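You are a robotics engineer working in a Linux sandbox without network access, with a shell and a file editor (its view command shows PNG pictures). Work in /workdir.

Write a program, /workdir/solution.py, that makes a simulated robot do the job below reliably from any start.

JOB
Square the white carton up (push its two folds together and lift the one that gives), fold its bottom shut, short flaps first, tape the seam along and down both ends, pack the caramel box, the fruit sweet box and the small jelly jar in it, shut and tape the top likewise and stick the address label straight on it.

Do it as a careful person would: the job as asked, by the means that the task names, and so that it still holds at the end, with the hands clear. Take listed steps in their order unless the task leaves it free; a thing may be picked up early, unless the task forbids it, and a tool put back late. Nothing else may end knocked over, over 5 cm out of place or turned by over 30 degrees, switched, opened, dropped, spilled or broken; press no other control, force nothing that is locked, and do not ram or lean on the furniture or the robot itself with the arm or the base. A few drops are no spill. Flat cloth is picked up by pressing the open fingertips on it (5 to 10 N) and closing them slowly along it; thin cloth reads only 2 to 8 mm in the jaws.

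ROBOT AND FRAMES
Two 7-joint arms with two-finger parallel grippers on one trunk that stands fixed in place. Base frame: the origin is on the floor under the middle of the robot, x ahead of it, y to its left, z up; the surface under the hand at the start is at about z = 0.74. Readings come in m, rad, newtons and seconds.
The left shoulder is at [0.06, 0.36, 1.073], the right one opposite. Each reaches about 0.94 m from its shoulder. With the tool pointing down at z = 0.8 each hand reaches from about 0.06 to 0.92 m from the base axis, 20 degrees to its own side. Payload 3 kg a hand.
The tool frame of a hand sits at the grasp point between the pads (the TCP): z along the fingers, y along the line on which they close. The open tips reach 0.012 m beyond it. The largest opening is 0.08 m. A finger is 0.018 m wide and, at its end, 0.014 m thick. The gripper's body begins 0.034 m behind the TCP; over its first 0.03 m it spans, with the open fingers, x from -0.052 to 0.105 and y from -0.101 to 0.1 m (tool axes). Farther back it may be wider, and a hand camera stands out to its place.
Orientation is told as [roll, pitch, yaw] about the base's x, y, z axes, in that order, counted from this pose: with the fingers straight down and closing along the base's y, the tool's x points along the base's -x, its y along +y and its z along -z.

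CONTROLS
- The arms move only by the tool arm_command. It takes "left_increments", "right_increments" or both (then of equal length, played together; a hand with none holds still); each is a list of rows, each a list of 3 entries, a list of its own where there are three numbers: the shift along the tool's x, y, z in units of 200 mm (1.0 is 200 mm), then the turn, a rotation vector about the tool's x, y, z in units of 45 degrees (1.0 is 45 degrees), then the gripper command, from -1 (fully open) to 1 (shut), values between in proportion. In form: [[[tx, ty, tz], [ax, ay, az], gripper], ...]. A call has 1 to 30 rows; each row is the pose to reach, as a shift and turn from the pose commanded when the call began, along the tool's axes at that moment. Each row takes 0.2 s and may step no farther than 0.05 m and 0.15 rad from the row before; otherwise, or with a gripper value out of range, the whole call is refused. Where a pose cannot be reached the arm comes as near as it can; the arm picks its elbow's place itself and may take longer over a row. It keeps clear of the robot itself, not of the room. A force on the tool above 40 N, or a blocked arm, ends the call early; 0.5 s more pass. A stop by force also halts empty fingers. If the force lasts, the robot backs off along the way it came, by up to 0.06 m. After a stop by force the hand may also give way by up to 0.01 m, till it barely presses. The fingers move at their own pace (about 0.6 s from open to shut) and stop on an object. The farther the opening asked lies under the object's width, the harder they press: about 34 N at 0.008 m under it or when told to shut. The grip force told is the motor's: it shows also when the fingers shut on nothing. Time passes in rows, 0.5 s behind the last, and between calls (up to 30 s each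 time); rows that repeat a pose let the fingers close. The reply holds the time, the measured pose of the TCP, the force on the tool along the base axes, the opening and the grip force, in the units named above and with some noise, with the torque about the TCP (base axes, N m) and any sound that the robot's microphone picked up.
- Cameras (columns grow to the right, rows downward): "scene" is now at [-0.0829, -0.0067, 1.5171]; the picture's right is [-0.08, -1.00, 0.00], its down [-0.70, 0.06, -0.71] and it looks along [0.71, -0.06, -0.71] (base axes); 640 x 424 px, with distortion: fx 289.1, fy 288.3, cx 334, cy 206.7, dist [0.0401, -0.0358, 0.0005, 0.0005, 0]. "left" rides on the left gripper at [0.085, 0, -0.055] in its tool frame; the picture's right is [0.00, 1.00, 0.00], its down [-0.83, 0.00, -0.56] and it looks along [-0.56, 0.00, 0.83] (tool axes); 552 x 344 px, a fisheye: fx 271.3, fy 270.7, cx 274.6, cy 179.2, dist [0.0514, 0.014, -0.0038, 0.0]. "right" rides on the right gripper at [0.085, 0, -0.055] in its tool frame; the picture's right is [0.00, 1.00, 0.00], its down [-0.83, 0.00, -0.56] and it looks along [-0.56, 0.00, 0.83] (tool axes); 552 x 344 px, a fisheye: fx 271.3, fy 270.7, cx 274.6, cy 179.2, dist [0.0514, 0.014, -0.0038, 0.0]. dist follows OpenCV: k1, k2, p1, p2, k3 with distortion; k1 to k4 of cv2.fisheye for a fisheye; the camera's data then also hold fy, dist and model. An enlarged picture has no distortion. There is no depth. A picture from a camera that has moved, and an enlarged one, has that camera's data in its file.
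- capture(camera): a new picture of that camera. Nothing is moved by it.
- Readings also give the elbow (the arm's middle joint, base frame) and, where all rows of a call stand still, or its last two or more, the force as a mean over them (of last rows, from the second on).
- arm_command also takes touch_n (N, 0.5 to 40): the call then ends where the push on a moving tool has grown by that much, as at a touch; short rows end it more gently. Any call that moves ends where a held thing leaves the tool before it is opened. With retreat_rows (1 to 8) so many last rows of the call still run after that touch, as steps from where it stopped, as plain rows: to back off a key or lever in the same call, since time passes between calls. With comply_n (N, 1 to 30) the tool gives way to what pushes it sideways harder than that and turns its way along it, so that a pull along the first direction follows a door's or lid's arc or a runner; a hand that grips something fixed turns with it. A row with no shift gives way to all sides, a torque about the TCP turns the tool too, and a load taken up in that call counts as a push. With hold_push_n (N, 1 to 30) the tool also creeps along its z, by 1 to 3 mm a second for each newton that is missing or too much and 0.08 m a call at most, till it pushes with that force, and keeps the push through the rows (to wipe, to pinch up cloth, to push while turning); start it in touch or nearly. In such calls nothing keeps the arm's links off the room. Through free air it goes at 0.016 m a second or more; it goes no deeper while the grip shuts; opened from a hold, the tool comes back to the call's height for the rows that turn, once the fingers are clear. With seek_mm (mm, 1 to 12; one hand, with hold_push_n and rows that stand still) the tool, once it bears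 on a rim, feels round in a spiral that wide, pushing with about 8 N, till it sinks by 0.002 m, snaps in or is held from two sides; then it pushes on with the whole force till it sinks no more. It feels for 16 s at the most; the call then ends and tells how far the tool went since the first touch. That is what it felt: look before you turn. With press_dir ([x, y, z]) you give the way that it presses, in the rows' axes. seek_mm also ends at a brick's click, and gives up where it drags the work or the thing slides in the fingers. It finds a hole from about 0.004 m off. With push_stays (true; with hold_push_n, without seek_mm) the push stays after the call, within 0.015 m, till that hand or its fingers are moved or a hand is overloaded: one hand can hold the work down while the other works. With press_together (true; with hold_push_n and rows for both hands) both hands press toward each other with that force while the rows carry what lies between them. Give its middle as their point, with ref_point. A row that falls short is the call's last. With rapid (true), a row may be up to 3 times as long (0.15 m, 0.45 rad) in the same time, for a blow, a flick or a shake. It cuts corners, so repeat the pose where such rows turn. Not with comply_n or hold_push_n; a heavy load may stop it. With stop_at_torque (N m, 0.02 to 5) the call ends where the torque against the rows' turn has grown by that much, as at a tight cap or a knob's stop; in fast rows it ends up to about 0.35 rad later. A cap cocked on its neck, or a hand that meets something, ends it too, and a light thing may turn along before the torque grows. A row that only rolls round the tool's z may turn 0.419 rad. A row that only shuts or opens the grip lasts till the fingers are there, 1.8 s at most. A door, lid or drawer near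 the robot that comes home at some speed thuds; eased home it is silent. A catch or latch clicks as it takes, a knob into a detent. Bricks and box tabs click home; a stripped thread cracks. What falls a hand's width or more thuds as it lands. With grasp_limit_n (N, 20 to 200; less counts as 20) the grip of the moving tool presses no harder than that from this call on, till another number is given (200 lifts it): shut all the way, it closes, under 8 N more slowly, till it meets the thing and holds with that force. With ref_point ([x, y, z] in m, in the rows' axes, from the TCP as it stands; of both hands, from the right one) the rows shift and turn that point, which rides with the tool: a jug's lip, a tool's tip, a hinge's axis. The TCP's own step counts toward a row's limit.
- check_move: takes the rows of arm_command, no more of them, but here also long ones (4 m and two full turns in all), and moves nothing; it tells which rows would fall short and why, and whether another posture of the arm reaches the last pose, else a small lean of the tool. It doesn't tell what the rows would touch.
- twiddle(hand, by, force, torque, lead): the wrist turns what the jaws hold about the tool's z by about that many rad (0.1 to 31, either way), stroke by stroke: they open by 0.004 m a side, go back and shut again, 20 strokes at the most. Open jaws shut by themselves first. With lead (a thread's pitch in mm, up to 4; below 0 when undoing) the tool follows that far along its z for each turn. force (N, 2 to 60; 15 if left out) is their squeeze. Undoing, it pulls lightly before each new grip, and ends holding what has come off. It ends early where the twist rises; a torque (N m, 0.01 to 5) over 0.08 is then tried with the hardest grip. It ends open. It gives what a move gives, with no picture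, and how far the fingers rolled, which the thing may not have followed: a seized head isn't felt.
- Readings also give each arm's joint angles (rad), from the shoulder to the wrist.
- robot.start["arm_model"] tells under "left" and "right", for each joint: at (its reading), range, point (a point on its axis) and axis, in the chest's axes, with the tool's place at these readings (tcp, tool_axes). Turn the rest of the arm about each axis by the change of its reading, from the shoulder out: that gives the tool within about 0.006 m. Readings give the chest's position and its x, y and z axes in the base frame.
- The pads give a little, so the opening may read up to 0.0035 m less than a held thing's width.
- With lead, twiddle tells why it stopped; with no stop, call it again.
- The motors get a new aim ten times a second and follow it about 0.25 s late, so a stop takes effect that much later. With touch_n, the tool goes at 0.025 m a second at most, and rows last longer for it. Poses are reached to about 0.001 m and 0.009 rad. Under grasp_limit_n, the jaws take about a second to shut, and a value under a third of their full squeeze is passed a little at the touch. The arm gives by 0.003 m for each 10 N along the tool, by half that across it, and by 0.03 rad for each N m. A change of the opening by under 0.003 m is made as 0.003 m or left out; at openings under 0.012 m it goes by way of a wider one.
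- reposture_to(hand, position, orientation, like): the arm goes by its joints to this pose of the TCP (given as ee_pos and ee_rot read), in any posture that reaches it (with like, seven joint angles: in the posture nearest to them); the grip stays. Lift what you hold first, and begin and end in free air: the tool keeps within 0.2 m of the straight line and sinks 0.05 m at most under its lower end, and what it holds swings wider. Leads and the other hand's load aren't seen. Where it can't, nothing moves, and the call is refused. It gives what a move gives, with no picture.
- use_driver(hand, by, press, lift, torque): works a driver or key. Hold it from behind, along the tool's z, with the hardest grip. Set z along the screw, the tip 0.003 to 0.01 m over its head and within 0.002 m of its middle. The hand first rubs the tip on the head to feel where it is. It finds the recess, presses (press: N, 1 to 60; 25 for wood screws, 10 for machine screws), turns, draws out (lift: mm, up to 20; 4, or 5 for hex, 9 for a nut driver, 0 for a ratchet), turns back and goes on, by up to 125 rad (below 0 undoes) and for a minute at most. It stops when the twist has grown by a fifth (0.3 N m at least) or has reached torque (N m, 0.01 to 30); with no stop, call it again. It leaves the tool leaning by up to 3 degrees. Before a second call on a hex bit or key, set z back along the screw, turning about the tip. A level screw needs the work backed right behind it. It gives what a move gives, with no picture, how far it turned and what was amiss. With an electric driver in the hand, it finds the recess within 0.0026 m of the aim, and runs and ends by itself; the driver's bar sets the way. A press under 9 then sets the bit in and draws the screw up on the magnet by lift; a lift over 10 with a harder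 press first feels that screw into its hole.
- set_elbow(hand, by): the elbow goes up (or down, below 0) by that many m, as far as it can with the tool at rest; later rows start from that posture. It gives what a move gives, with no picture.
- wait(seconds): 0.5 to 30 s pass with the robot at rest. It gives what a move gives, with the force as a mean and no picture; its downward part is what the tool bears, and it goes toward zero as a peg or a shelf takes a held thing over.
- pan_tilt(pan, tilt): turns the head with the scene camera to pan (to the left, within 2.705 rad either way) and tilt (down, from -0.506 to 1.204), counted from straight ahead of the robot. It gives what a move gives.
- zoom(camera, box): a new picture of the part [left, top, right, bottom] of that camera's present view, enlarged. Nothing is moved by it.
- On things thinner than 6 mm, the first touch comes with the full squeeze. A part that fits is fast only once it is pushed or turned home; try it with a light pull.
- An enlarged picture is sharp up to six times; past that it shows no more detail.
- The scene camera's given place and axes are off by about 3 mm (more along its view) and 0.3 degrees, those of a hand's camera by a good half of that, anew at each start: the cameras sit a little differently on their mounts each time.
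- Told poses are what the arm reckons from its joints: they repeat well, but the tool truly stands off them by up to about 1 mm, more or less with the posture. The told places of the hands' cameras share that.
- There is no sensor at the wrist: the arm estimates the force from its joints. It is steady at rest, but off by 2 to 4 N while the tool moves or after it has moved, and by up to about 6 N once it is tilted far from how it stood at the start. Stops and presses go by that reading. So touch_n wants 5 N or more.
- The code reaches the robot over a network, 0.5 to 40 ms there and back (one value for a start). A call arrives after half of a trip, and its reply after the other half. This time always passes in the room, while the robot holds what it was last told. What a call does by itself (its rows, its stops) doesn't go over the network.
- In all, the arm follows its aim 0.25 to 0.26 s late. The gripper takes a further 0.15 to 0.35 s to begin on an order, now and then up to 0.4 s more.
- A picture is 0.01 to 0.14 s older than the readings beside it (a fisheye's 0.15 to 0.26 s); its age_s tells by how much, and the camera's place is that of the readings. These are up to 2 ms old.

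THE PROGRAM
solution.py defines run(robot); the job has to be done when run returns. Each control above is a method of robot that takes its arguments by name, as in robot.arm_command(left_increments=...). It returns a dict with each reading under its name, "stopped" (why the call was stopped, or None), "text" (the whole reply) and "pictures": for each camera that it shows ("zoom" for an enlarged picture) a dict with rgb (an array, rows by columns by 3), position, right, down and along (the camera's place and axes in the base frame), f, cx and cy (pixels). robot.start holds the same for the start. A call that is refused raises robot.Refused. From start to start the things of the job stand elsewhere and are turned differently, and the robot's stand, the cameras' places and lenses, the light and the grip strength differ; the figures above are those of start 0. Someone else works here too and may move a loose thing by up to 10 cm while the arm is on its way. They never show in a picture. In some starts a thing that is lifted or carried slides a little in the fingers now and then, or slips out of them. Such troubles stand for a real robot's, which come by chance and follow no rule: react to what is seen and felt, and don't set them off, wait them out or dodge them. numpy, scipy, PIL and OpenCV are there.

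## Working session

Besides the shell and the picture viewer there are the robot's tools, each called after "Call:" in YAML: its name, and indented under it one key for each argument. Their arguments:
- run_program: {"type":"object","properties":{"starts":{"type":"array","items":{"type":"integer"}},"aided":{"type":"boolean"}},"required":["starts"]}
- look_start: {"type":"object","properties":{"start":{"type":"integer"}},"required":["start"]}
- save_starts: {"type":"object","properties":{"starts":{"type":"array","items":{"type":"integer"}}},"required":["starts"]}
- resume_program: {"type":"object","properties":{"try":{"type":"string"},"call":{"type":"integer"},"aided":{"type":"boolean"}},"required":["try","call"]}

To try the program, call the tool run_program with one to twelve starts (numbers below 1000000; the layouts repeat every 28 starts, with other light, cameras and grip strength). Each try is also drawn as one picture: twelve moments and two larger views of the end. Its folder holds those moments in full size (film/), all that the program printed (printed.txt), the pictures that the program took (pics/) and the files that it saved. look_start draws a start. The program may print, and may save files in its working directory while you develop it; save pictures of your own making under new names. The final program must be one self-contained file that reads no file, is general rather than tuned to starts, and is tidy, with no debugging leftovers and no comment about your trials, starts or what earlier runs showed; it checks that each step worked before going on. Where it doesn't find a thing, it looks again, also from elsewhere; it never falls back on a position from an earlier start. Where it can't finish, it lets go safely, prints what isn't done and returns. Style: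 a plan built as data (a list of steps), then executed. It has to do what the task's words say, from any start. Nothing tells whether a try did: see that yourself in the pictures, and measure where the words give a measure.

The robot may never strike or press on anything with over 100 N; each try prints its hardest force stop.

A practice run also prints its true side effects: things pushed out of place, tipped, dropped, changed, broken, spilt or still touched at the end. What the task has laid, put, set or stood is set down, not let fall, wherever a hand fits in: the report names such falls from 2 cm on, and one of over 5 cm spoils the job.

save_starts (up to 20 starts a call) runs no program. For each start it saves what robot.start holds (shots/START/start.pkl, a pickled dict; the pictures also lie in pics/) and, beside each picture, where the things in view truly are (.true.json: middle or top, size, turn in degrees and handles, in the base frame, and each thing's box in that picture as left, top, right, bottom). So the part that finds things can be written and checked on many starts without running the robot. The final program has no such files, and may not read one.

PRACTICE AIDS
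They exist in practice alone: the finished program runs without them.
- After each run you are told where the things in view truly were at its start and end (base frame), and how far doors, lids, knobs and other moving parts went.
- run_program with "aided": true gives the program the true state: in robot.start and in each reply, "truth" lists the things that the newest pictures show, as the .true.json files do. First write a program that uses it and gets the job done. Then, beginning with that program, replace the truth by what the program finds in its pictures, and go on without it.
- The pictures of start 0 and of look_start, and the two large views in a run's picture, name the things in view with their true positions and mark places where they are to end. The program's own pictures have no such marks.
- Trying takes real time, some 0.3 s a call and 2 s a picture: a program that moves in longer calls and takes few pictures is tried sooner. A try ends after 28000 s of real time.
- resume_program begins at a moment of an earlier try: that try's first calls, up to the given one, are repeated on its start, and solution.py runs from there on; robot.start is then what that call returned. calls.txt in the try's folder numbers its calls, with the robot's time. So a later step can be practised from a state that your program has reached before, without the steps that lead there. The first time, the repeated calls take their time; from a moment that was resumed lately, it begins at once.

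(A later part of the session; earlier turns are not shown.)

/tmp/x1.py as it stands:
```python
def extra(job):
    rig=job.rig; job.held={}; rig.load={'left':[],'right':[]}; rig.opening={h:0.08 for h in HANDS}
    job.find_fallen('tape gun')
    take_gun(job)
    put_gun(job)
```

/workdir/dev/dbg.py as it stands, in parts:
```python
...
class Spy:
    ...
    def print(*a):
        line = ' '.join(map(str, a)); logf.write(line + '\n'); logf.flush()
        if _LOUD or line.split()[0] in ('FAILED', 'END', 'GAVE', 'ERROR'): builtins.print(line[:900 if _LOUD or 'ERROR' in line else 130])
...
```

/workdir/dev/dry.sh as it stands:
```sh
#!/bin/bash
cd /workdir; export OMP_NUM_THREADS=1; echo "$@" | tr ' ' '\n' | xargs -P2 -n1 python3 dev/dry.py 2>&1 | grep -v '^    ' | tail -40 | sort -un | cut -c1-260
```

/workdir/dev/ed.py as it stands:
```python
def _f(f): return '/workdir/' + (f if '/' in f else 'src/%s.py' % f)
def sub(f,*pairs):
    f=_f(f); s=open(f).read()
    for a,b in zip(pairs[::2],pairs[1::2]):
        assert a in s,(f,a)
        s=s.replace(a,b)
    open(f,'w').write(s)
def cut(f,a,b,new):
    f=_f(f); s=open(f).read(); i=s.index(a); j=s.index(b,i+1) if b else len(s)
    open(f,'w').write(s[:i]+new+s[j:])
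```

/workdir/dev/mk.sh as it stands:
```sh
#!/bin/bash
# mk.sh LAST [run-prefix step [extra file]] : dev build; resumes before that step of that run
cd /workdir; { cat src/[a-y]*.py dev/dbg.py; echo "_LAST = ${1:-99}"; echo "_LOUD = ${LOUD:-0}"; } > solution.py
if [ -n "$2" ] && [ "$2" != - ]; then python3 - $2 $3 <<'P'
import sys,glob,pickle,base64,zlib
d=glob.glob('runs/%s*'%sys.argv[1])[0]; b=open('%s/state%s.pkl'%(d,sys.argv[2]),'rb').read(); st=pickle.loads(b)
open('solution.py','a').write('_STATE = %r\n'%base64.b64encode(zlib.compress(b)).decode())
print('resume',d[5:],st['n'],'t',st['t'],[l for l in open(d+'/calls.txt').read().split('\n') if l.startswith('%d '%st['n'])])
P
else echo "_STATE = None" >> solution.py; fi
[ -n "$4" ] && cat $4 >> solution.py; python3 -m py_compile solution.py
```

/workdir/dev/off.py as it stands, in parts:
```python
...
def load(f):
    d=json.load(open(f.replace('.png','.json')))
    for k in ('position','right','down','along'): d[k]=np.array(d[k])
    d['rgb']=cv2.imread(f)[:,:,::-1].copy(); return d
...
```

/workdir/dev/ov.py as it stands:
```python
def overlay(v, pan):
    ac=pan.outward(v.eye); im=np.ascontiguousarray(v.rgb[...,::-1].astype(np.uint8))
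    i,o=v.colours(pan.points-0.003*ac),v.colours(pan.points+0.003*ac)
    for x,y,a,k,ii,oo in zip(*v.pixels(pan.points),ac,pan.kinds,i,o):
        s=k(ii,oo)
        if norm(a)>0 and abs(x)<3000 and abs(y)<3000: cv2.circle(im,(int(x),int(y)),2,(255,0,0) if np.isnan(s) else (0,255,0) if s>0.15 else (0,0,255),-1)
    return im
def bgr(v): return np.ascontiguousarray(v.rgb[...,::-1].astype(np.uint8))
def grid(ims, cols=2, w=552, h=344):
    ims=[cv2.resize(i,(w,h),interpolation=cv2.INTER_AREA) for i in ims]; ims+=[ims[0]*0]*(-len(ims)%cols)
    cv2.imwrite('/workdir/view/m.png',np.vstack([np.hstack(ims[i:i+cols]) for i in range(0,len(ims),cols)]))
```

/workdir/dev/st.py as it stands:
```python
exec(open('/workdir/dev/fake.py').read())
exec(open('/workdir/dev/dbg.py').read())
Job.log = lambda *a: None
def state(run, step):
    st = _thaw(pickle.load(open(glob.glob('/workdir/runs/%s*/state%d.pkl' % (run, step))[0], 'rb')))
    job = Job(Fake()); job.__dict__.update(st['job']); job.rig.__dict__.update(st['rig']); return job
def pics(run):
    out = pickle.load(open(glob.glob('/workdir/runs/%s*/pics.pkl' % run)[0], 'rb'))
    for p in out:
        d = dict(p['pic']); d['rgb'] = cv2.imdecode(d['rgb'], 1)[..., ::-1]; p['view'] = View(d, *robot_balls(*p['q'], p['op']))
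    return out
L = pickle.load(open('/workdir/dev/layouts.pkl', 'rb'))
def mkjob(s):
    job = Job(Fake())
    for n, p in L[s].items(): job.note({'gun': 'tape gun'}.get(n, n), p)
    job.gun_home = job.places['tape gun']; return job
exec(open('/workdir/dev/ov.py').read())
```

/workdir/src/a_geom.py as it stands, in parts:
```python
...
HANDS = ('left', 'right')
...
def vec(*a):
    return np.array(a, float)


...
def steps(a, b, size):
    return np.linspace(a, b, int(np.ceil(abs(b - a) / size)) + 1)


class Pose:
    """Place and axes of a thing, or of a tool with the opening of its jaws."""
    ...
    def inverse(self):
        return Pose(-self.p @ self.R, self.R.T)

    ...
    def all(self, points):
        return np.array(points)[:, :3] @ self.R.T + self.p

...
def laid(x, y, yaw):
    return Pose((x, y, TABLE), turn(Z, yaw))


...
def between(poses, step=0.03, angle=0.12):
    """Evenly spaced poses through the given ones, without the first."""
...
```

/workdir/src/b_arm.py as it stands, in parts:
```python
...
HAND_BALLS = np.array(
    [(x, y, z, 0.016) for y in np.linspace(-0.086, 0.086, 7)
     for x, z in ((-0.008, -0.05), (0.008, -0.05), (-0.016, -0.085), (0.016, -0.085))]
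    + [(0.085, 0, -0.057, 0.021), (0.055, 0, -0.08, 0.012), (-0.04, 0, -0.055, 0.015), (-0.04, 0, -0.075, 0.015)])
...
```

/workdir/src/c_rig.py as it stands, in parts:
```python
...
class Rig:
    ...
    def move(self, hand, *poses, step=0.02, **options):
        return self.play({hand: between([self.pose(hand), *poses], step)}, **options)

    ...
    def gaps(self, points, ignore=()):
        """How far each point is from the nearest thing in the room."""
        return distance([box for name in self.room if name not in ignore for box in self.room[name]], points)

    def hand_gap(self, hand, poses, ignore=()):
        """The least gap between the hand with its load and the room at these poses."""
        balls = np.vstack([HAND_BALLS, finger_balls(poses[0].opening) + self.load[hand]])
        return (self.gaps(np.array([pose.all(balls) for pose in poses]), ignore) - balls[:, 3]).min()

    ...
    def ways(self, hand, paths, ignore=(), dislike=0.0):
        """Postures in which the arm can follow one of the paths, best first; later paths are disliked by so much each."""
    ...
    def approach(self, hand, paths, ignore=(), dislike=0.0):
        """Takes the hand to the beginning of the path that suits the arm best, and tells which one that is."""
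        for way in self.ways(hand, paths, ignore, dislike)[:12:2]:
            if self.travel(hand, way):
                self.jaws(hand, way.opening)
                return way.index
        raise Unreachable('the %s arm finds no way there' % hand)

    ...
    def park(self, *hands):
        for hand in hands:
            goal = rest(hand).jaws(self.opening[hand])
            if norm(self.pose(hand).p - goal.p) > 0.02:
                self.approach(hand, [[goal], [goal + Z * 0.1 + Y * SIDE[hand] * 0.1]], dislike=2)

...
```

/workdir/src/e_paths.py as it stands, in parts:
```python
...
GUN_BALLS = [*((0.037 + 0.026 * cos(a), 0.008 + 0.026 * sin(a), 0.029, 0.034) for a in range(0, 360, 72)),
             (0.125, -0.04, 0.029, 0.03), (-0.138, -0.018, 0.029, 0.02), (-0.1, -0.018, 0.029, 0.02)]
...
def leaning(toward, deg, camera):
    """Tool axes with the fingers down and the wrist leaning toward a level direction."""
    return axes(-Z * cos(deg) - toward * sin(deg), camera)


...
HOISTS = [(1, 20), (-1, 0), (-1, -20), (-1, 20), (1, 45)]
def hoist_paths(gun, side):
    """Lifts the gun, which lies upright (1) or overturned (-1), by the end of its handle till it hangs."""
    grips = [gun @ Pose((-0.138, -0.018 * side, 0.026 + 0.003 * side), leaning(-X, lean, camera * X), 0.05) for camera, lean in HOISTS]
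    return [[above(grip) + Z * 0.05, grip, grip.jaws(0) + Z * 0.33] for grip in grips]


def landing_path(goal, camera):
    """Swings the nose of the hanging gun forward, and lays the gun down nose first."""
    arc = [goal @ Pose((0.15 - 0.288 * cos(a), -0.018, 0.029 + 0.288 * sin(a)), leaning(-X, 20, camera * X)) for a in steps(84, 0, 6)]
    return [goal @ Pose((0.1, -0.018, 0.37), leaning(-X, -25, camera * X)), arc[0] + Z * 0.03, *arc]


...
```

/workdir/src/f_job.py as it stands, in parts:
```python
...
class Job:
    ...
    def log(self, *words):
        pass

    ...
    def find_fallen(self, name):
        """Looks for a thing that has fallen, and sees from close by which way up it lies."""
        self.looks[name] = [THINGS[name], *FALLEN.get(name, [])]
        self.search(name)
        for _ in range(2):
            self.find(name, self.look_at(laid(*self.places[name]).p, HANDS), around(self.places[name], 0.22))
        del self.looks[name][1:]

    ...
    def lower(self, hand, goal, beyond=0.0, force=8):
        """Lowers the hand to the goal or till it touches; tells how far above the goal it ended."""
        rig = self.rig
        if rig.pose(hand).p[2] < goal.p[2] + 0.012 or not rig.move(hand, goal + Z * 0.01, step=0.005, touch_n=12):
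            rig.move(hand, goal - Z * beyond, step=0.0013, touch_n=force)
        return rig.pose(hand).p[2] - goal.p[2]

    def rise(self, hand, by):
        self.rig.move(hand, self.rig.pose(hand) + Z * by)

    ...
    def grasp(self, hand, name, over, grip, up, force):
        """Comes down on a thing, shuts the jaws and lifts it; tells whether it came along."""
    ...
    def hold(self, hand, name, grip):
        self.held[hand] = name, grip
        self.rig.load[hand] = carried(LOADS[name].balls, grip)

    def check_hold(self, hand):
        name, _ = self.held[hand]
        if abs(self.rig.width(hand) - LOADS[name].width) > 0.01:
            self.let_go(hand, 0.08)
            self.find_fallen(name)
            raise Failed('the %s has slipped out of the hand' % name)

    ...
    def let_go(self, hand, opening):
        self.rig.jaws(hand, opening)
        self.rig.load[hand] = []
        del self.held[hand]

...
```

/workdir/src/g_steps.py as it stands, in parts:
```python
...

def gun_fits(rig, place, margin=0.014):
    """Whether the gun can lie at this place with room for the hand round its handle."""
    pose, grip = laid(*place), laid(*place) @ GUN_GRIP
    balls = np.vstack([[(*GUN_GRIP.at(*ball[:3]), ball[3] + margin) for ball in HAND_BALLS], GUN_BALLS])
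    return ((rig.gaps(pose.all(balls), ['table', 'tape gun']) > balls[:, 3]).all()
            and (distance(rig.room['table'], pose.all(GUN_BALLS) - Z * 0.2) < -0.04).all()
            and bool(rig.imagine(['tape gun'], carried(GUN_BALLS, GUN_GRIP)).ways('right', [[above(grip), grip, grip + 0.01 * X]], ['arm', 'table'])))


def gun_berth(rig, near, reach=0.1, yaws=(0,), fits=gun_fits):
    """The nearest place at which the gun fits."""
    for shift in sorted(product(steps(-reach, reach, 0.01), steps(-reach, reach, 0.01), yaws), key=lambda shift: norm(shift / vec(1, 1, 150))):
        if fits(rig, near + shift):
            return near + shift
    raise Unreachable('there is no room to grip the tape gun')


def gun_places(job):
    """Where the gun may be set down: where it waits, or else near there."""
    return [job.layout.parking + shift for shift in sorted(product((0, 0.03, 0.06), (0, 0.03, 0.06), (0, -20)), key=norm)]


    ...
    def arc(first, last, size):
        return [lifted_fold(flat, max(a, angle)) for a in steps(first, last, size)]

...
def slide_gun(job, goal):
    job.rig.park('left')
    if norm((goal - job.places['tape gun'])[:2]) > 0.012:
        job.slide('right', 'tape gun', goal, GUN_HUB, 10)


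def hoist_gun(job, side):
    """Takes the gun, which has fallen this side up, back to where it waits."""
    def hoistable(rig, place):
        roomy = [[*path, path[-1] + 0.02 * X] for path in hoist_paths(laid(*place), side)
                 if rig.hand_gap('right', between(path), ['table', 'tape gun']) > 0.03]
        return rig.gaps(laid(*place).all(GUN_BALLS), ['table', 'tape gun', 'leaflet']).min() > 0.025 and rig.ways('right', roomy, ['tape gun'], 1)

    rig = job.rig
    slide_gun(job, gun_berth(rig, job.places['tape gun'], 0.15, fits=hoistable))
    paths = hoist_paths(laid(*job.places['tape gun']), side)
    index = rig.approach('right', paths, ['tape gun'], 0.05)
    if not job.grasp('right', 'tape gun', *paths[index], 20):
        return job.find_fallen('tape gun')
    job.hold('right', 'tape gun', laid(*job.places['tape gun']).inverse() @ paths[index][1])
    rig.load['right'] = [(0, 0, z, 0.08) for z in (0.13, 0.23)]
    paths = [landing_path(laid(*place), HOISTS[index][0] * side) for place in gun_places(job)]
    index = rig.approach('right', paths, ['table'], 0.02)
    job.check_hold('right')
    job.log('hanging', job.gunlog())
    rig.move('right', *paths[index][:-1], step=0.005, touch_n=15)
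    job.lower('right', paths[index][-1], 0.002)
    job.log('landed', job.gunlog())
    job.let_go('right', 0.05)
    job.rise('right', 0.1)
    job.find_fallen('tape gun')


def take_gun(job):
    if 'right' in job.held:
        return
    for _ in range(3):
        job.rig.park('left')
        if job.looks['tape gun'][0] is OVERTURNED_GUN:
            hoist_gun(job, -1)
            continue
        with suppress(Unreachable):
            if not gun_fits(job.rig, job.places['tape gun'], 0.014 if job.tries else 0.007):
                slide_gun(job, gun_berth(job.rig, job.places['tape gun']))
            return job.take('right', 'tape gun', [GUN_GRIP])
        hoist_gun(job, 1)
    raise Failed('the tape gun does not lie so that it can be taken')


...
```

```bash
cd /workdir && export OMP_NUM_THREADS=1 && cat > /tmp/t6.py <<'P'
exec(open('/workdir/dev/st.py').read())
for run in ('078_start34','078_start33','078_start37','078_start41','078_start42','078_start45','078_start46','078_start49','078_start50','078_start51'):
  job=state(run,10); rig=job.rig; del rig.room['tape gun']
  out=[]
  for cam in (1,-1):
    paths=[landing_path(laid(*p),cam) for p in gun_places(job)]
    g=[rig.hand_gap('right',p,['table']) for p in paths]
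    ok=[(i,round(w[0].cost,1)) for i,p in enumerate(paths) if g[i]>0.01 for w in [rig.ways('right',[p],['table','arm'])] if w]
    out+=[cam,sum(x>0.01 for x in g),len(ok),ok[:2]]
  print(run,job.layout.parking.round(2),*out)
P
python3 /tmp/t6.py | sed 's/np.float64//g'
```

```text
078_start34 [ 0.71 -0.35  0.23] 1 15 0 [] -1 15 0 []
078_start33 [ 0.94 -0.24 14.68] 1 0 0 [] -1 0 0 []
078_start37 [ 0.57 -0.42 -9.23] 1 18 15 [(0, (0.8)), (1, (0.9))] -1 18 15 [(0, (0.8)), (1, (0.8))]
078_start41 [ 0.74 -0.23  0.64] 1 13 0 [] -1 13 0 []
078_start42 [ 0.67 -0.27 -5.93] 1 11 0 [] -1 11 0 []
078_start45 [  0.74  -0.45 -14.33] 1 18 0 [] -1 18 0 []
078_start46 [ 0.72 -0.22 -9.34] 1 10 0 [] -1 10 0 []
078_start49 [ 0.86 -0.3   7.96] 1 0 0 [] -1 0 0 []
078_start50 [  0.66  -0.28 -11.01] 1 11 1 [(9, (0.8))] -1 11 1 [(9, (0.8))]
078_start51 [ 0.81 -0.15  3.08] 1 8 0 [] -1 8 0 []
```

```bash
cd /workdir && export OMP_NUM_THREADS=1 && python3 - <<'P'
exec(open('/workdir/dev/ed.py').read())
sub('e_paths','for a in steps(84, 0, 6)]','for a in steps(78, 0, 6)]','''[goal @ Pose((0.1, -0.018, 0.37), leaning(-X, -25, camera * X)), arc[0] + Z * 0.03, *arc]''',
'''[goal @ Pose((-0.14, -0.018, 0.42), leaning(-X, -20, camera * X)), arc[0] + Z * 0.03, *arc]''')
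cut('g_steps','def hoist_gun(','def take_gun(','''def hoist_gun(job, side):
    """Takes the gun, which has fallen this side up, to where it can be gripped."""
    def hoistable(rig, place):
        roomy = [[*path, path[-1] + 0.02 * X] for path in hoist_paths(laid(*place), side)
                 if rig.hand_gap('right', between(path), ['table', 'tape gun']) > 0.03]
        return rig.gaps(laid(*place).all(GUN_BALLS), ['table', 'tape gun', 'leaflet']).min() > 0.025 and rig.ways('right', roomy, ['tape gun'], 1)

    rig = job.rig
    goal = laid(*gun_berth(rig, vec(0.6, -0.3, 0), 0.3, (0, 40, -40, 80, -80), gun_lands))
    slide_gun(job, gun_berth(rig, job.places['tape gun'], 0.2, fits=hoistable))
    paths = hoist_paths(laid(*job.places['tape gun']), side)
    index = rig.approach('right', paths, ['tape gun'], 0.05)
    if job.grasp('right', 'tape gun', *paths[index], 20):
        job.hold('right', 'tape gun', laid(*job.places['tape gun']).inverse() @ paths[index][1])
        rig.load['right'] = [(0, 0, z, 0.08) for z in (0.13, 0.23)]
        *landing, down = landing_path(goal, HOISTS[index][0] * side)
        rig.approach('right', [[*landing, down]], ['table', 'label', 'carton'])
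        job.check_hold('right')
        job.log('hanging', job.gunlog())
        rig.move('right', *landing, step=0.005, touch_n=15)
        job.lower('right', down, 0.002)
        job.log('landed', job.gunlog())
        job.let_go('right', 0.05)
        job.rise('right', 0.1)
    job.find_fallen('tape gun')


''')
sub('g_steps','''def gun_berth(''','''def gun_lands(rig, place):
    """Whether the gun can be laid down at this place when it hangs by the end of its handle."""
    paths = [landing_path(laid(*place), camera) for camera in (1, -1)] if gun_fits(rig, place, 0.03, 0.03) else []
    return bool(paths) and all(rig.hand_gap('right', path, ['table', 'tape gun']) > 0.015 and rig.ways('right', [path], ['table', 'tape gun'])
                               for path in paths)


def gun_berth(''','def gun_fits(rig, place, margin=0.014):','def gun_fits(rig, place, margin=0.014, play=0.0):',
'''for ball in HAND_BALLS], GUN_BALLS])''','''for ball in HAND_BALLS], GUN_BALLS + vec(0, 0, 0, play)])''',
'''"""Whether the gun can lie at this place with room for the hand round its handle."""''','''"""Whether the gun can lie at this place with so much play, and with a margin for the hand round its handle."""''')
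P
cat > /tmp/t6.py <<'P'
exec(open('/workdir/dev/st.py').read())
import time
for run in ('078_start34','078_start33','078_start37','078_start41','078_start42','078_start45','078_start46','078_start49','078_start50','078_start51'):
  job=state(run,10); rig=job.rig; rig.park(*HANDS); t=time.time()
  try: g=gun_berth(rig, vec(0.6, -0.3, 0), 0.3, (0, 40, -40, 80, -80), gun_lands)
  except Failed: g=None
  print(run,job.layout.parking.round(2),g,round(time.time()-t))
P
timeout 550 python3 /tmp/t6.py
```

```text
Traceback (most recent call last):
  File "/tmp/t6.py", line 4, in <module>
    job=state(run,10); rig=job.rig; rig.park(*HANDS); t=time.time()
                                    ~~~~~~~~^^^^^^^^
  File "<string>", line 517, in park
  File "<string>", line 309, in pose
KeyError: 'left_ee_rot'
```

```bash
cd /workdir && export OMP_NUM_THREADS=1 && sed -i 's/ rig.park(\*HANDS);//' /tmp/t6.py && sed -i "s/rig.ways('right', \[path\], \['table', 'tape gun'\])/rig.ways('right', [path], ['arm', 'table', 'tape gun'])/" src/g_steps.py && timeout 550 python3 /tmp/t6.py
```

```text
078_start34 [ 0.71 -0.35  0.23] [ 0.64 -0.3   0.  ] 0
078_start33 [ 0.94 -0.24 14.68] None 4
078_start37 [ 0.57 -0.42 -9.23] [ 0.6 -0.3  0. ] 0
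078_start41 [ 0.74 -0.23  0.64] [ 0.7  -0.22  0.  ] 0
078_start42 [ 0.67 -0.27 -5.93] [ 0.62 -0.24  0.  ] 0
078_start45 [  0.74  -0.45 -14.33] [ 0.65 -0.32  0.  ] 0
078_start46 [ 0.72 -0.22 -9.34] [ 0.71 -0.2   0.  ] 0
078_start49 [ 0.86 -0.3   7.96] [ 0.79 -0.39 40.  ] 3
078_start50 [  0.66  -0.28 -11.01] [ 0.62 -0.24  0.  ] 0
078_start51 [ 0.81 -0.15  3.08] [ 0.73 -0.16  0.  ] 1
```

```bash
cd /workdir && LOUD=1 dev/mk.sh 5 078_start34 11 /tmp/x1.py
```

```text
resume 078_start34 173 t 382.1 ['173 382.1 s arm_command']
```

Call:
resume_program:
  try: "078_start34"
  call: 186
  aided: true

```text
start 34: the program ran to its end; ended at 563 s after 78 calls; force stops 0; side effects: none; picture: runs/084_start34/film.png
truly, at the start (base frame, m): white carton middle [0.689, -0.012, 0.742], turned -74.0 degrees; caramel box middle [0.607, 0.225, 0.757], turned 29.0 degrees; white carton inside top [0.643, -0.025, 0.828], turned -74.0 degrees; fruit sweet box middle [0.712, 0.355, 0.755], turned 55.0 degrees; small jelly jar middle [0.826, 0.174, 0.769], turned 67.0 degrees; address label middle [0.566, -0.535, 0.815], turned -100.0 degrees; white carton back bottom flap middle [0.642, -0.201, 0.752], turned to 0.0 degrees (shut 90.0, open 0.0); white carton left bottom flap middle [0.59, -0.003, 0.749], turned to 0.0 degrees (shut 90.0, open 0.0); white carton left wall middle [0.679, 0.022, 0.749], turned to 2.0 degrees (shut 90.0, open 0.0); white carton front bottom flap middle [0.596, -0.038, 0.742], turned to 0.0 degrees (shut 90.0, open 0.0); white carton back wall middle [0.735, -0.175, 0.752], turned to 178.0 degrees (shut 90.0, open 0.0); white carton left top flap middle [0.768, 0.047, 0.749], turned to 0.0 degrees (shut 90.0, open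 0.0); red tape gun middle [0.714, -0.362, 0.769], turned 0.0 degrees; label feeder middle [0.591, -0.54, 0.777], turned -100.0 degrees; white carton front top flap middle [0.781, 0.014, 0.742], turned to 0.0 degrees (shut 90.0, open 0.0)
truly, at the end (base frame, m): white carton middle [0.512, 0.007, 0.879], turned -56.0 degrees; caramel box middle [0.536, 0.558, 0.757], turned 0.0 degrees; fruit sweet box middle [0.656, 0.557, 0.755], turned 89.0 degrees; small jelly jar middle [0.849, 0.554, 0.769], turned 85.0 degrees; address label middle [0.566, -0.535, 0.815], turned -100.0 degrees; red tape gun middle [0.708, -0.348, 0.769], turned 0.0 degrees; label feeder middle [0.591, -0.54, 0.777], turned -100.0 degrees; white carton right wall middle [0.653, -0.047, 0.879], turned to 88.9 degrees (shut 90.0, open 0.0); white carton right top flap middle [0.652, -0.047, 0.787], turned to 0.8 degrees (shut 90.0, open 0.0); white carton right bottom flap middle [0.629, -0.011, 0.924], turned to 95.3 degrees (shut 90.0, open 0.0); white carton front top flap middle [0.512, 0.007, 0.783], turned to 0.5 degrees (shut 90.0, open 0.0); white carton front bottom flap middle [0.536, 0.023, 0.964], turned to 42.6 degrees (shut 90.0, open 0.0)
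truly, parts that move: white carton back bottom flap turns from 90 (shut) to 0 (open) degrees: 0 at the start, 0 to 41.6 on the way, 41.6 at the end; white carton left bottom flap turns from 90 (shut) to 0 (open) degrees: 0 at the start, 0 to 96.8 on the way, 96.8 at the end; white carton left wall turns from 90 (shut) to 0 (open) degrees: 2 at the start, 2 to 88.9 on the way, 88.9 at the end; white carton front bottom flap turns from 90 (shut) to 0 (open) degrees: 0 at the start, 0 to 42.6 on the way, 42.6 at the end; white carton back wall turns from 90 (shut) to 0 (open) degrees: 178 at the start, 91.1 to 178 on the way, 91.1 at the end; white carton left top flap turns from 90 (shut) to 0 (open) degrees: 0 at the start, 0 to 0 on the way, 0 at the end; white carton front top flap turns from 90 (shut) to 0 (open) degrees: 0 at the start, 0 to 0.5 on the way, 0.5 at the end; white carton right wall turns from 90 (shut) to 0 (open) degrees: 88.9 at the start, 88.9 to 88.9 on the way, 88.9 at the end
  find tape gun [  0.839  -0.143 -60.354] 0.54 0.63 
  find tape gun [  0.843  -0.144 -61.09 ] 0.55 0.67 ERR 1,0/-1.1
  find tape gun [  0.843  -0.144 -60.708] 0.54 0.66 ERR 1,-0/-0.7
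  find tape gun [  0.842  -0.147 -61.248] 0.65 0.70 ERR 0,-3/-1.2
  !MOVED #191 red tape gun [ 0.842 -0.144  0.769] [0.803, -0.246, 0.769] -59.0 180
  find tape gun [  0.802  -0.247 -59.885] 0.89 0.76 ERR -1,-1/-0.9
#201 grasp 0.022 F [ 1. -1. 0.] [-1. 0. 0.] bb=42 fb=43 rb=95 th=88.9 c=[0.585 0.054 0.879] yaw=-55.9 tilt=0.0
  !MOVED #202 red tape gun [ 0.803 -0.246  0.769] [0.754, -0.163, 0.926] -60.0 105
  !MOVED #203 red tape gun [ 0.754 -0.163  0.926] [0.755, -0.164, 0.955] -60.0 105
  !SLIP #205 red tape gun [-66. -17. 129.] [-53. -17. 135.] 119.0 105
  !SLIP #206 red tape gun [-53. -17. 135.] [ -2. -17. 149.] -179.0 108
#206 hanging rol [ 364. -182. 99.] w=22.0 G=19 M=-0.21 off [ 20. -1. -136.] F [2. 0. 0.] [ 1. 0. -3.] fb=43 rb=95 th=88.9 c=[0.585 0.054 0.879] yaw=-56.1 tilt=0.2
  !SLIP #209 red tape gun [ -2. -17. 149.] [ 17. -15. 148.] -2.0 59
  !SLIP #210 red tape gun [ 17. -15. 148.] [109. -10. 109.] -3.0 21
  !SLIP #211 red tape gun [109. -10. 109.] [145. -12.  59.] -2.0 0
  !SLIP #212 red tape gun [145. -12.  59.] [148. -14.  50.] -1.0 4
#212 landed rol [ 392. -137. -181.] w=22.0 G=19 M=-0.32 off [115. -4. 17.] F [ 3. 1. -0.] [ 0. -1. 8.] fb=43 rb=95 th=88.9 c=[0.585 0.054 0.879] yaw=-56.0 tilt=0.0
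  !SLIP #213 red tape gun [148. -14.  50.] [144. -14.  52.] -1.0 0
  find tape gun [ 0.65  -0.301  1.729] 0.90 0.70 ERR -5,3/2.7
  find tape gun [ 0.653 -0.301 -1.362] 0.74 0.70 ERR -2,3/-0.4
  find tape gun [ 0.653 -0.299 -1.31 ] 0.75 0.70 ERR -2,5/-0.3
  find tape gun [ 0.655 -0.304 -0.758] 0.82 0.89 ERR 0,-0/0.2
#244 grasp 0.022 F [ 2. 1. -1.] [-0. -1. 4.] fb=43 rb=95 th=88.9 c=[0.585 0.054 0.879] yaw=-56.0 tilt=0.0
END #251 real 149
```

```bash
cd /workdir && timeout 570 dev/dry.sh 0 3 8 12 16 24 25 26 27 40 44 61 62 63
```

```text
0 C F 12 2.0 12 1.6 #435 138rad 68deg 38s
3 (choose wh 17s) J C F 22 2.0 22 1.6 #490 156rad 77deg 46s
8 (choose wh 39s) J C F 12 2.0 19 1.6 #445 144rad 71deg 65s
12 (choose wh 46s) J C 12 1.9 12 1.9 #507 161rad 69deg 75s
16 (choose wh 17s) C 12 2.0 12 1.6 #408 140rad 76deg 40s
24 (choose wh 21s) J C F 12 1.6 12 1.6 #468 153rad 76deg 47s
25 (choose wh 34s) J C F 22 1.9 22 1.6 #427 137rad 70deg 58s
26 (choose wh 24s) 12 2.0 12 1.6 #475 162rad 74deg 51s
27 (choose wh 59s) J C F 22 1.8 22 2.0 #445 149rad 69deg 80s
40 (choose wh 50s) J C 12 2.0 12 1.5 #507 166rad 86deg 79s
44 (choose wh 17s) C 12 2.0 12 1.6 #407 141rad 68deg 41s
61 (choose wh 58s) C F 22 2.0 22 1.7 #507 164rad 71deg 84s
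62 (choose wh 18s) J C F 12 2.0 12 1.6 #455 144rad 68deg 45s
63 (choose wh 29s) J C F 22 2.0 22 1.5 #453 140rad 69deg 58s
```

```bash
cd /workdir && dev/mk.sh 99
```

```text
(no output)
```

Call:
run_program:
  starts: [40,44,52,53,54,55,56,59,64,57,58,60]
  aided: true

```text
start 40: the program ran to its end; ended at 14 s after 10 calls; force stops 0; side effects: none; picture: runs/085_start40/film.png
truly, at the start (base frame, m): white carton middle [0.652, 0.291, 0.742], turned -78.0 degrees; caramel box middle [0.473, 0.517, 0.757], turned 18.0 degrees; white carton inside top [0.606, 0.281, 0.828], turned -78.0 degrees; fruit sweet box middle [0.606, 0.634, 0.755], turned -84.0 degrees; small jelly jar middle [0.766, 0.535, 0.769], turned -62.0 degrees; address label middle [0.68, -0.219, 0.815], turned -78.0 degrees; white carton left bottom flap middle [0.555, 0.306, 0.749], turned to 0.0 degrees (shut 90.0, open 0.0); white carton front bottom flap middle [0.558, 0.271, 0.742], turned to 0.0 degrees (shut 90.0, open 0.0); white carton back bottom flap middle [0.594, 0.105, 0.752], turned to 0.0 degrees (shut 90.0, open 0.0); white carton left wall middle [0.645, 0.325, 0.749], turned to 2.0 degrees (shut 90.0, open 0.0); white carton right bottom flap middle [0.605, 0.071, 0.745], turned to -0.0 degrees (shut 90.0, open 0.0); white carton back wall middle [0.688, 0.125, 0.752], turned to 178.0 degrees (shut 90.0, open 0.0); white carton left top flap middle [0.735, 0.345, 0.749], turned to 0.0 degrees (shut 90.0, open 0.0)
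truly, at the end (base frame, m): white carton middle [0.652, 0.291, 0.742], turned -78.0 degrees; caramel box middle [0.473, 0.517, 0.757], turned 18.0 degrees; white carton inside top [0.606, 0.281, 0.828], turned -78.0 degrees; fruit sweet box middle [0.606, 0.634, 0.755], turned -84.0 degrees; small jelly jar middle [0.766, 0.535, 0.769], turned -62.0 degrees; address label middle [0.68, -0.219, 0.815], turned -78.0 degrees
truly, parts that move: white carton left bottom flap turns from 90 (shut) to 0 (open) degrees: 0 at the start, 0 to 0 on the way, 0 at the end; white carton front bottom flap turns from 90 (shut) to 0 (open) degrees: 0 at the start, 0 to 0 on the way, 0 at the end; white carton back bottom flap turns from 90 (shut) to 0 (open) degrees: 0 at the start, 0 to 0 on the way, 0 at the end; white carton left wall turns from 90 (shut) to 0 (open) degrees: 2 at the start, 2 to 2 on the way, 2 at the end; white carton right bottom flap turns from 90 (shut) to 0 (open) degrees: -0 at the start, -0 to -0 on the way, -0 at the end; white carton back wall turns from 90 (shut) to 0 (open) degrees: 178 at the start, 178 to 178 on the way, 178 at the end; white carton left top flap turns from 90 (shut) to 0 (open) degrees: 0 at the start, 0 to 0 on the way, 0 at the end
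ERROR                     ~~~~~~~^^^
  File "solution.py", line 2282, in _freeze
    if isinstance(o, (list, tuple)): return type(o)(_freeze(v) for v in o)
                                            ~~~~~~~^^^^^^^^^^^^^^^^^^^^^^^
  File "solution.py", line 2282, in <genexpr>
    if isinstance(o, (list, tuple)): return type(o)(_freeze(v) for v in o)
                                                    ~~~~~~~^^^
  File "solution.py", line 2282, in _freeze
    if isinstance(o, (list, tuple)): return type(o)(_freeze(v) for v in o)
                                            ~~~~~~~^^^^^^^^^^^^^^^^^^^^^^^
TypeError: Thing.__new__() missing 3 required positional arguments: 'yaws', 'cell', and 'blocks'

start 44: the program ran to its end; ended at 8 s after 8 calls; force stops 0; side effects: none; picture: runs/085_start44/film.png
truly, at the start (base frame, m): white carton middle [0.674, -0.095, 0.742], turned -90.0 degrees; caramel box middle [0.665, 0.131, 0.757], turned -117.0 degrees; white carton inside top [0.627, -0.095, 0.828], turned -90.0 degrees; fruit sweet box middle [0.738, 0.254, 0.755], turned 140.0 degrees; small jelly jar middle [0.866, 0.185, 0.769], turned -28.0 degrees; address label middle [0.528, -0.629, 0.815], turned -109.0 degrees; white carton back bottom flap middle [0.577, -0.265, 0.752], turned to 0.0 degrees (shut 90.0, open 0.0); white carton back wall middle [0.674, -0.265, 0.752], turned to 178.0 degrees (shut 90.0, open 0.0); red tape gun middle [0.663, -0.453, 0.769], turned -21.0 degrees; white carton back top flap middle [0.77, -0.265, 0.752], turned to 0.0 degrees (shut 90.0, open 0.0); white carton front bottom flap middle [0.577, -0.095, 0.742], turned to 0.0 degrees (shut 90.0, open 0.0); white carton left bottom flap middle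 [0.581, -0.06, 0.749], turned to 0.0 degrees (shut 90.0, open 0.0); white carton left wall middle [0.674, -0.06, 0.749], turned to 2.0 degrees (shut 90.0, open 0.0); white carton front top flap middle [0.77, -0.095, 0.742], turned to 0.0 degrees (shut 90.0, open 0.0); white carton left top flap middle [0.766, -0.06, 0.749], turned to 0.0 degrees (shut 90.0, open 0.0); label feeder middle [0.552, -0.638, 0.777], turned -109.0 degrees
truly, at the end (base frame, m): white carton middle [0.674, -0.095, 0.742], turned -90.0 degrees; caramel box middle [0.665, 0.131, 0.757], turned -117.0 degrees; white carton inside top [0.627, -0.095, 0.828], turned -90.0 degrees; fruit sweet box middle [0.738, 0.254, 0.755], turned 140.0 degrees; small jelly jar middle [0.866, 0.185, 0.769], turned -28.0 degrees; address label middle [0.528, -0.629, 0.815], turned -109.0 degrees
truly, parts that move: white carton back bottom flap turns from 90 (shut) to 0 (open) degrees: 0 at the start, 0 to 0 on the way, 0 at the end; white carton back wall turns from 90 (shut) to 0 (open) degrees: 178 at the start, 178 to 178 on the way, 178 at the end; white carton back top flap turns from 90 (shut) to 0 (open) degrees: 0 at the start, 0 to 0 on the way, 0 at the end; white carton front bottom flap turns from 90 (shut) to 0 (open) degrees: 0 at the start, 0 to 0 on the way, 0 at the end; white carton left bottom flap turns from 90 (shut) to 0 (open) degrees: 0 at the start, 0 to 0 on the way, 0 at the end; white carton left wall turns from 90 (shut) to 0 (open) degrees: 2 at the start, 2 to 2 on the way, 2 at the end; white carton front top flap turns from 90 (shut) to 0 (open) degrees: 0 at the start, 0 to 0 on the way, 0 at the end; white carton left top flap turns from 90 (shut) to 0 (open) degrees: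 0 at the start, 0 to 0 on the way, 0 at the end
ERROR                     ~~~~~~~^^^
  File "solution.py", line 2282, in _freeze
    if isinstance(o, (list, tuple)): return type(o)(_freeze(v) for v in o)
                                            ~~~~~~~^^^^^^^^^^^^^^^^^^^^^^^
  File "solution.py", line 2282, in <genexpr>
    if isinstance(o, (list, tuple)): return type(o)(_freeze(v) for v in o)
                                                    ~~~~~~~^^^
  File "solution.py", line 2282, in _freeze
    if isinstance(o, (list, tuple)): return type(o)(_freeze(v) for v in o)
                                            ~~~~~~~^^^^^^^^^^^^^^^^^^^^^^^
TypeError: Thing.__new__() missing 3 required positional arguments: 'yaws', 'cell', and 'blocks'

start 52: the program ran to its end; ended at 14 s after 12 calls; force stops 0; side effects: none; picture: runs/085_start52/film.png
truly, at the start (base frame, m): white carton middle [0.676, -0.129, 0.742], turned -102.0 degrees; caramel box middle [0.65, 0.202, 0.757], turned 103.0 degrees; white carton inside top [0.63, -0.119, 0.828], turned -102.0 degrees; fruit sweet box middle [0.656, 0.066, 0.755], turned -148.0 degrees; small jelly jar middle [0.912, 0.112, 0.769], turned 172.0 degrees; address label middle [0.489, -0.605, 0.815], turned -102.0 degrees; white carton back wall middle [0.64, -0.295, 0.752], turned to 178.0 degrees (shut 90.0, open 0.0); white carton right bottom flap middle [0.542, -0.31, 0.745], turned to -0.0 degrees (shut 90.0, open 0.0); white carton back bottom flap middle [0.545, -0.274, 0.752], turned to 0.0 degrees (shut 90.0, open 0.0); red tape gun middle [0.628, -0.502, 0.769], turned -12.0 degrees; white carton back top flap middle [0.734, -0.316, 0.752], turned to 0.0 degrees (shut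 90.0, open 0.0); label feeder middle [0.515, -0.611, 0.777], turned -102.0 degrees; white carton front bottom flap middle [0.582, -0.109, 0.742], turned to 0.0 degrees (shut 90.0, open 0.0); white carton left bottom flap middle [0.593, -0.075, 0.749], turned to 0.0 degrees (shut 90.0, open 0.0); white carton left wall middle [0.684, -0.095, 0.749], turned to 2.0 degrees (shut 90.0, open 0.0); white carton front top flap middle [0.77, -0.15, 0.742], turned to 0.0 degrees (shut 90.0, open 0.0)
truly, at the end (base frame, m): white carton middle [0.676, -0.129, 0.742], turned -102.0 degrees; caramel box middle [0.65, 0.202, 0.757], turned 103.0 degrees; white carton inside top [0.63, -0.119, 0.828], turned -102.0 degrees; fruit sweet box middle [0.656, 0.066, 0.755], turned -148.0 degrees; small jelly jar middle [0.912, 0.112, 0.769], turned 172.0 degrees; address label middle [0.489, -0.605, 0.815], turned -102.0 degrees; label feeder middle [0.515, -0.611, 0.777], turned -102.0 degrees
truly, parts that move: white carton back wall turns from 90 (shut) to 0 (open) degrees: 178 at the start, 178 to 178 on the way, 178 at the end; white carton right bottom flap turns from 90 (shut) to 0 (open) degrees: -0 at the start, -0 to -0 on the way, -0 at the end; white carton back bottom flap turns from 90 (shut) to 0 (open) degrees: 0 at the start, 0 to 0 on the way, 0 at the end; white carton back top flap turns from 90 (shut) to 0 (open) degrees: 0 at the start, 0 to 0 on the way, 0 at the end; white carton front bottom flap turns from 90 (shut) to 0 (open) degrees: 0 at the start, 0 to 0 on the way, 0 at the end; white carton left bottom flap turns from 90 (shut) to 0 (open) degrees: 0 at the start, 0 to 0 on the way, 0 at the end; white carton left wall turns from 90 (shut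) to 0 (open) degrees: 2 at the start, 2 to 2 on the way, 2 at the end; white carton front top flap turns from 90 (shut) to 0 (open) degrees: 0 at the start, 0 to 0 on the way, 0 at the end
ERROR                     ~~~~~~~^^^
  File "solution.py", line 2282, in _freeze
    if isinstance(o, (list, tuple)): return type(o)(_freeze(v) for v in o)
                                            ~~~~~~~^^^^^^^^^^^^^^^^^^^^^^^
  File "solution.py", line 2282, in <genexpr>
    if isinstance(o, (list, tuple)): return type(o)(_freeze(v) for v in o)
                                                    ~~~~~~~^^^
  File "solution.py", line 2282, in _freeze
    if isinstance(o, (list, tuple)): return type(o)(_freeze(v) for v in o)
                                            ~~~~~~~^^^^^^^^^^^^^^^^^^^^^^^
TypeError: Thing.__new__() missing 3 required positional arguments: 'yaws', 'cell', and 'blocks'

start 53: the program ran to its end; ended at 6 s after 7 calls; force stops 0; side effects: none; picture: runs/085_start53/film.png
truly, at the start (base frame, m): caramel box middle [0.528, 0.506, 0.757], turned -60.0 degrees; white carton inside top [0.595, 0.147, 0.828], turned -83.0 degrees; fruit sweet box middle [0.626, 0.457, 0.755], turned 102.0 degrees; small jelly jar middle [0.58, 0.313, 0.769], turned -85.0 degrees; address label middle [0.675, -0.4, 0.815], turned -71.0 degrees; white carton back bottom flap middle [0.566, -0.027, 0.752], turned to 0.0 degrees (shut 90.0, open 0.0); white carton right bottom flap middle [0.574, -0.062, 0.745], turned to -0.0 degrees (shut 90.0, open 0.0); white carton left bottom flap middle [0.546, 0.177, 0.749], turned to 0.0 degrees (shut 90.0, open 0.0); white carton left wall middle [0.637, 0.188, 0.749], turned to 2.0 degrees (shut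 90.0, open 0.0); white carton front bottom flap middle [0.546, 0.142, 0.742], turned to 0.0 degrees (shut 90.0, open 0.0); white carton back wall middle [0.661, -0.016, 0.752], turned to 178.0 degrees (shut 90.0, open 0.0); white carton left top flap middle [0.729, 0.198, 0.749], turned to 0.0 degrees (shut 90.0, open 0.0); white carton front top flap middle [0.737, 0.164, 0.742], turned to 0.0 degrees (shut 90.0, open 0.0)
truly, at the end (base frame, m): white carton middle [0.641, 0.153, 0.742], turned -83.0 degrees; caramel box middle [0.528, 0.506, 0.757], turned -60.0 degrees; white carton inside top [0.595, 0.147, 0.828], turned -83.0 degrees; fruit sweet box middle [0.626, 0.457, 0.755], turned 102.0 degrees; small jelly jar middle [0.58, 0.313, 0.769], turned -85.0 degrees; address label middle [0.675, -0.4, 0.815], turned -71.0 degrees
truly, parts that move: white carton back bottom flap turns from 90 (shut) to 0 (open) degrees: 0 at the start, 0 to 0 on the way, 0 at the end; white carton right bottom flap turns from 90 (shut) to 0 (open) degrees: -0 at the start, -0 to -0 on the way, -0 at the end; white carton left bottom flap turns from 90 (shut) to 0 (open) degrees: 0 at the start, 0 to 0 on the way, 0 at the end; white carton left wall turns from 90 (shut) to 0 (open) degrees: 2 at the start, 2 to 2 on the way, 2 at the end; white carton front bottom flap turns from 90 (shut) to 0 (open) degrees: 0 at the start, 0 to 0 on the way, 0 at the end; white carton back wall turns from 90 (shut) to 0 (open) degrees: 178 at the start, 178 to 178 on the way, 178 at the end; white carton left top flap turns from 90 (shut) to 0 (open) degrees: 0 at the start, 0 to 0 on the way, 0 at the end; white carton front top flap turns from 90 (shut) to 0 (open) degrees: 0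 at the start, 0 to 0 on the way, 0 at the end
ERROR                     ~~~~~~~^^^
  File "solution.py", line 2282, in _freeze
    if isinstance(o, (list, tuple)): return type(o)(_freeze(v) for v in o)
                                            ~~~~~~~^^^^^^^^^^^^^^^^^^^^^^^
  File "solution.py", line 2282, in <genexpr>
    if isinstance(o, (list, tuple)): return type(o)(_freeze(v) for v in o)
                                                    ~~~~~~~^^^
  File "solution.py", line 2282, in _freeze
    if isinstance(o, (list, tuple)): return type(o)(_freeze(v) for v in o)
                                            ~~~~~~~^^^^^^^^^^^^^^^^^^^^^^^
TypeError: Thing.__new__() missing 3 required positional arguments: 'yaws', 'cell', and 'blocks'

start 54: the program ran to its end; ended at 9 s after 8 calls; force stops 0; side effects: none; picture: runs/085_start54/film.png
truly, at the start (base frame, m): white carton middle [0.692, 0.181, 0.742], turned -78.0 degrees; caramel box middle [0.519, 0.415, 0.757], turned -163.0 degrees; white carton inside top [0.646, 0.171, 0.828], turned -78.0 degrees; fruit sweet box middle [0.821, 0.492, 0.755], turned 20.0 degrees; small jelly jar middle [0.844, 0.395, 0.769], turned -72.0 degrees; address label middle [0.722, -0.329, 0.815], turned -78.0 degrees; white carton back bottom flap middle [0.634, -0.006, 0.752], turned to 0.0 degrees (shut 90.0, open 0.0); white carton back wall middle [0.728, 0.015, 0.752], turned to 178.0 degrees (shut 90.0, open 0.0); white carton left bottom flap middle [0.594, 0.195, 0.749], turned to 0.0 degrees (shut 90.0, open 0.0); red tape gun middle [0.805, -0.178, 0.769], turned 12.0 degrees; white carton front bottom flap middle [0.598, 0.16, 0.742], turned to 0.0 degrees (shut 90.0, open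 0.0); label feeder middle [0.748, -0.324, 0.777], turned -78.0 degrees; white carton left wall middle [0.684, 0.215, 0.749], turned to 2.0 degrees (shut 90.0, open 0.0); white carton back top flap middle [0.822, 0.036, 0.752], turned to 0.0 degrees (shut 90.0, open 0.0); white carton left top flap middle [0.774, 0.235, 0.749], turned to 0.0 degrees (shut 90.0, open 0.0); white carton front top flap middle [0.786, 0.202, 0.742], turned to 0.0 degrees (shut 90.0, open 0.0)
truly, at the end (base frame, m): white carton middle [0.692, 0.181, 0.742], turned -78.0 degrees; caramel box middle [0.519, 0.415, 0.757], turned -163.0 degrees; white carton inside top [0.646, 0.171, 0.828], turned -78.0 degrees; fruit sweet box middle [0.821, 0.492, 0.755], turned 20.0 degrees; small jelly jar middle [0.844, 0.395, 0.769], turned -72.0 degrees; address label middle [0.722, -0.329, 0.815], turned -78.0 degrees
truly, parts that move: white carton back bottom flap turns from 90 (shut) to 0 (open) degrees: 0 at the start, 0 to 0 on the way, 0 at the end; white carton back wall turns from 90 (shut) to 0 (open) degrees: 178 at the start, 178 to 178 on the way, 178 at the end; white carton left bottom flap turns from 90 (shut) to 0 (open) degrees: 0 at the start, 0 to 0 on the way, 0 at the end; white carton front bottom flap turns from 90 (shut) to 0 (open) degrees: 0 at the start, 0 to 0 on the way, 0 at the end; white carton left wall turns from 90 (shut) to 0 (open) degrees: 2 at the start, 2 to 2 on the way, 2 at the end; white carton back top flap turns from 90 (shut) to 0 (open) degrees: 0 at the start, 0 to 0 on the way, 0 at the end; white carton left top flap turns from 90 (shut) to 0 (open) degrees: 0 at the start, 0 to 0 on the way, 0 at the end; white carton front top flap turns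 from 90 (shut) to 0 (open) degrees: 0 at the start, 0 to 0 on the way, 0 at the end
ERROR                     ~~~~~~~^^^
  File "solution.py", line 2282, in _freeze
    if isinstance(o, (list, tuple)): return type(o)(_freeze(v) for v in o)
                                            ~~~~~~~^^^^^^^^^^^^^^^^^^^^^^^
  File "solution.py", line 2282, in <genexpr>
    if isinstance(o, (list, tuple)): return type(o)(_freeze(v) for v in o)
                                                    ~~~~~~~^^^
  File "solution.py", line 2282, in _freeze
    if isinstance(o, (list, tuple)): return type(o)(_freeze(v) for v in o)
                                            ~~~~~~~^^^^^^^^^^^^^^^^^^^^^^^
TypeError: Thing.__new__() missing 3 required positional arguments: 'yaws', 'cell', and 'blocks'

start 55: the program ran to its end; ended at 6 s after 7 calls; force stops 0; side effects: none; picture: runs/085_start55/film.png
truly, at the start (base frame, m): white carton middle [0.688, 0.115, 0.742], turned -84.0 degrees; caramel box middle [0.682, 0.344, 0.757], turned 35.0 degrees; white carton inside top [0.641, 0.11, 0.828], turned -84.0 degrees; fruit sweet box middle [0.816, 0.421, 0.755], turned -140.0 degrees; small jelly jar middle [0.811, 0.294, 0.769], turned 107.0 degrees; address label middle [0.633, -0.445, 0.815], turned -75.0 degrees; white carton back bottom flap middle [0.611, -0.064, 0.752], turned to 0.0 degrees (shut 90.0, open 0.0); white carton back wall middle [0.706, -0.053, 0.752], turned to 178.0 degrees (shut 90.0, open 0.0); red tape gun middle [0.749, -0.25, 0.769], turned -11.0 degrees; white carton back top flap middle [0.802, -0.043, 0.752], turned to 0.0 degrees (shut 90.0, open 0.0); white carton front bottom flap middle [0.592, 0.105, 0.742],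 turned to 0.0 degrees (shut 90.0, open 0.0); white carton left bottom flap middle [0.592, 0.14, 0.749], turned to 0.0 degrees (shut 90.0, open 0.0); label feeder middle [0.658, -0.438, 0.777], turned -75.0 degrees; white carton left wall middle [0.684, 0.15, 0.749], turned to 2.0 degrees (shut 90.0, open 0.0); white carton front top flap middle [0.783, 0.126, 0.742], turned to 0.0 degrees (shut 90.0, open 0.0); white carton left top flap middle [0.776, 0.161, 0.749], turned to 0.0 degrees (shut 90.0, open 0.0)
truly, at the end (base frame, m): white carton middle [0.688, 0.115, 0.742], turned -84.0 degrees; caramel box middle [0.682, 0.344, 0.757], turned 35.0 degrees; white carton inside top [0.641, 0.11, 0.828], turned -84.0 degrees; fruit sweet box middle [0.816, 0.421, 0.755], turned -140.0 degrees; small jelly jar middle [0.811, 0.294, 0.769], turned 107.0 degrees; address label middle [0.633, -0.445, 0.815], turned -75.0 degrees
truly, parts that move: white carton back bottom flap turns from 90 (shut) to 0 (open) degrees: 0 at the start, 0 to 0 on the way, 0 at the end; white carton back wall turns from 90 (shut) to 0 (open) degrees: 178 at the start, 178 to 178 on the way, 178 at the end; white carton back top flap turns from 90 (shut) to 0 (open) degrees: 0 at the start, 0 to 0 on the way, 0 at the end; white carton front bottom flap turns from 90 (shut) to 0 (open) degrees: 0 at the start, 0 to 0 on the way, 0 at the end; white carton left bottom flap turns from 90 (shut) to 0 (open) degrees: 0 at the start, 0 to 0 on the way, 0 at the end; white carton left wall turns from 90 (shut) to 0 (open) degrees: 2 at the start, 2 to 2 on the way, 2 at the end; white carton front top flap turns from 90 (shut) to 0 (open) degrees: 0 at the start, 0 to 0 on the way, 0 at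 the end; white carton left top flap turns from 90 (shut) to 0 (open) degrees: 0 at the start, 0 to 0 on the way, 0 at the end
ERROR                     ~~~~~~~^^^
  File "solution.py", line 2282, in _freeze
    if isinstance(o, (list, tuple)): return type(o)(_freeze(v) for v in o)
                                            ~~~~~~~^^^^^^^^^^^^^^^^^^^^^^^
  File "solution.py", line 2282, in <genexpr>
    if isinstance(o, (list, tuple)): return type(o)(_freeze(v) for v in o)
                                                    ~~~~~~~^^^
  File "solution.py", line 2282, in _freeze
    if isinstance(o, (list, tuple)): return type(o)(_freeze(v) for v in o)
                                            ~~~~~~~^^^^^^^^^^^^^^^^^^^^^^^
TypeError: Thing.__new__() missing 3 required positional arguments: 'yaws', 'cell', and 'blocks'

start 56: the program ran to its end; ended at 8 s after 8 calls; force stops 0; side effects: none; picture: runs/085_start56/film.png
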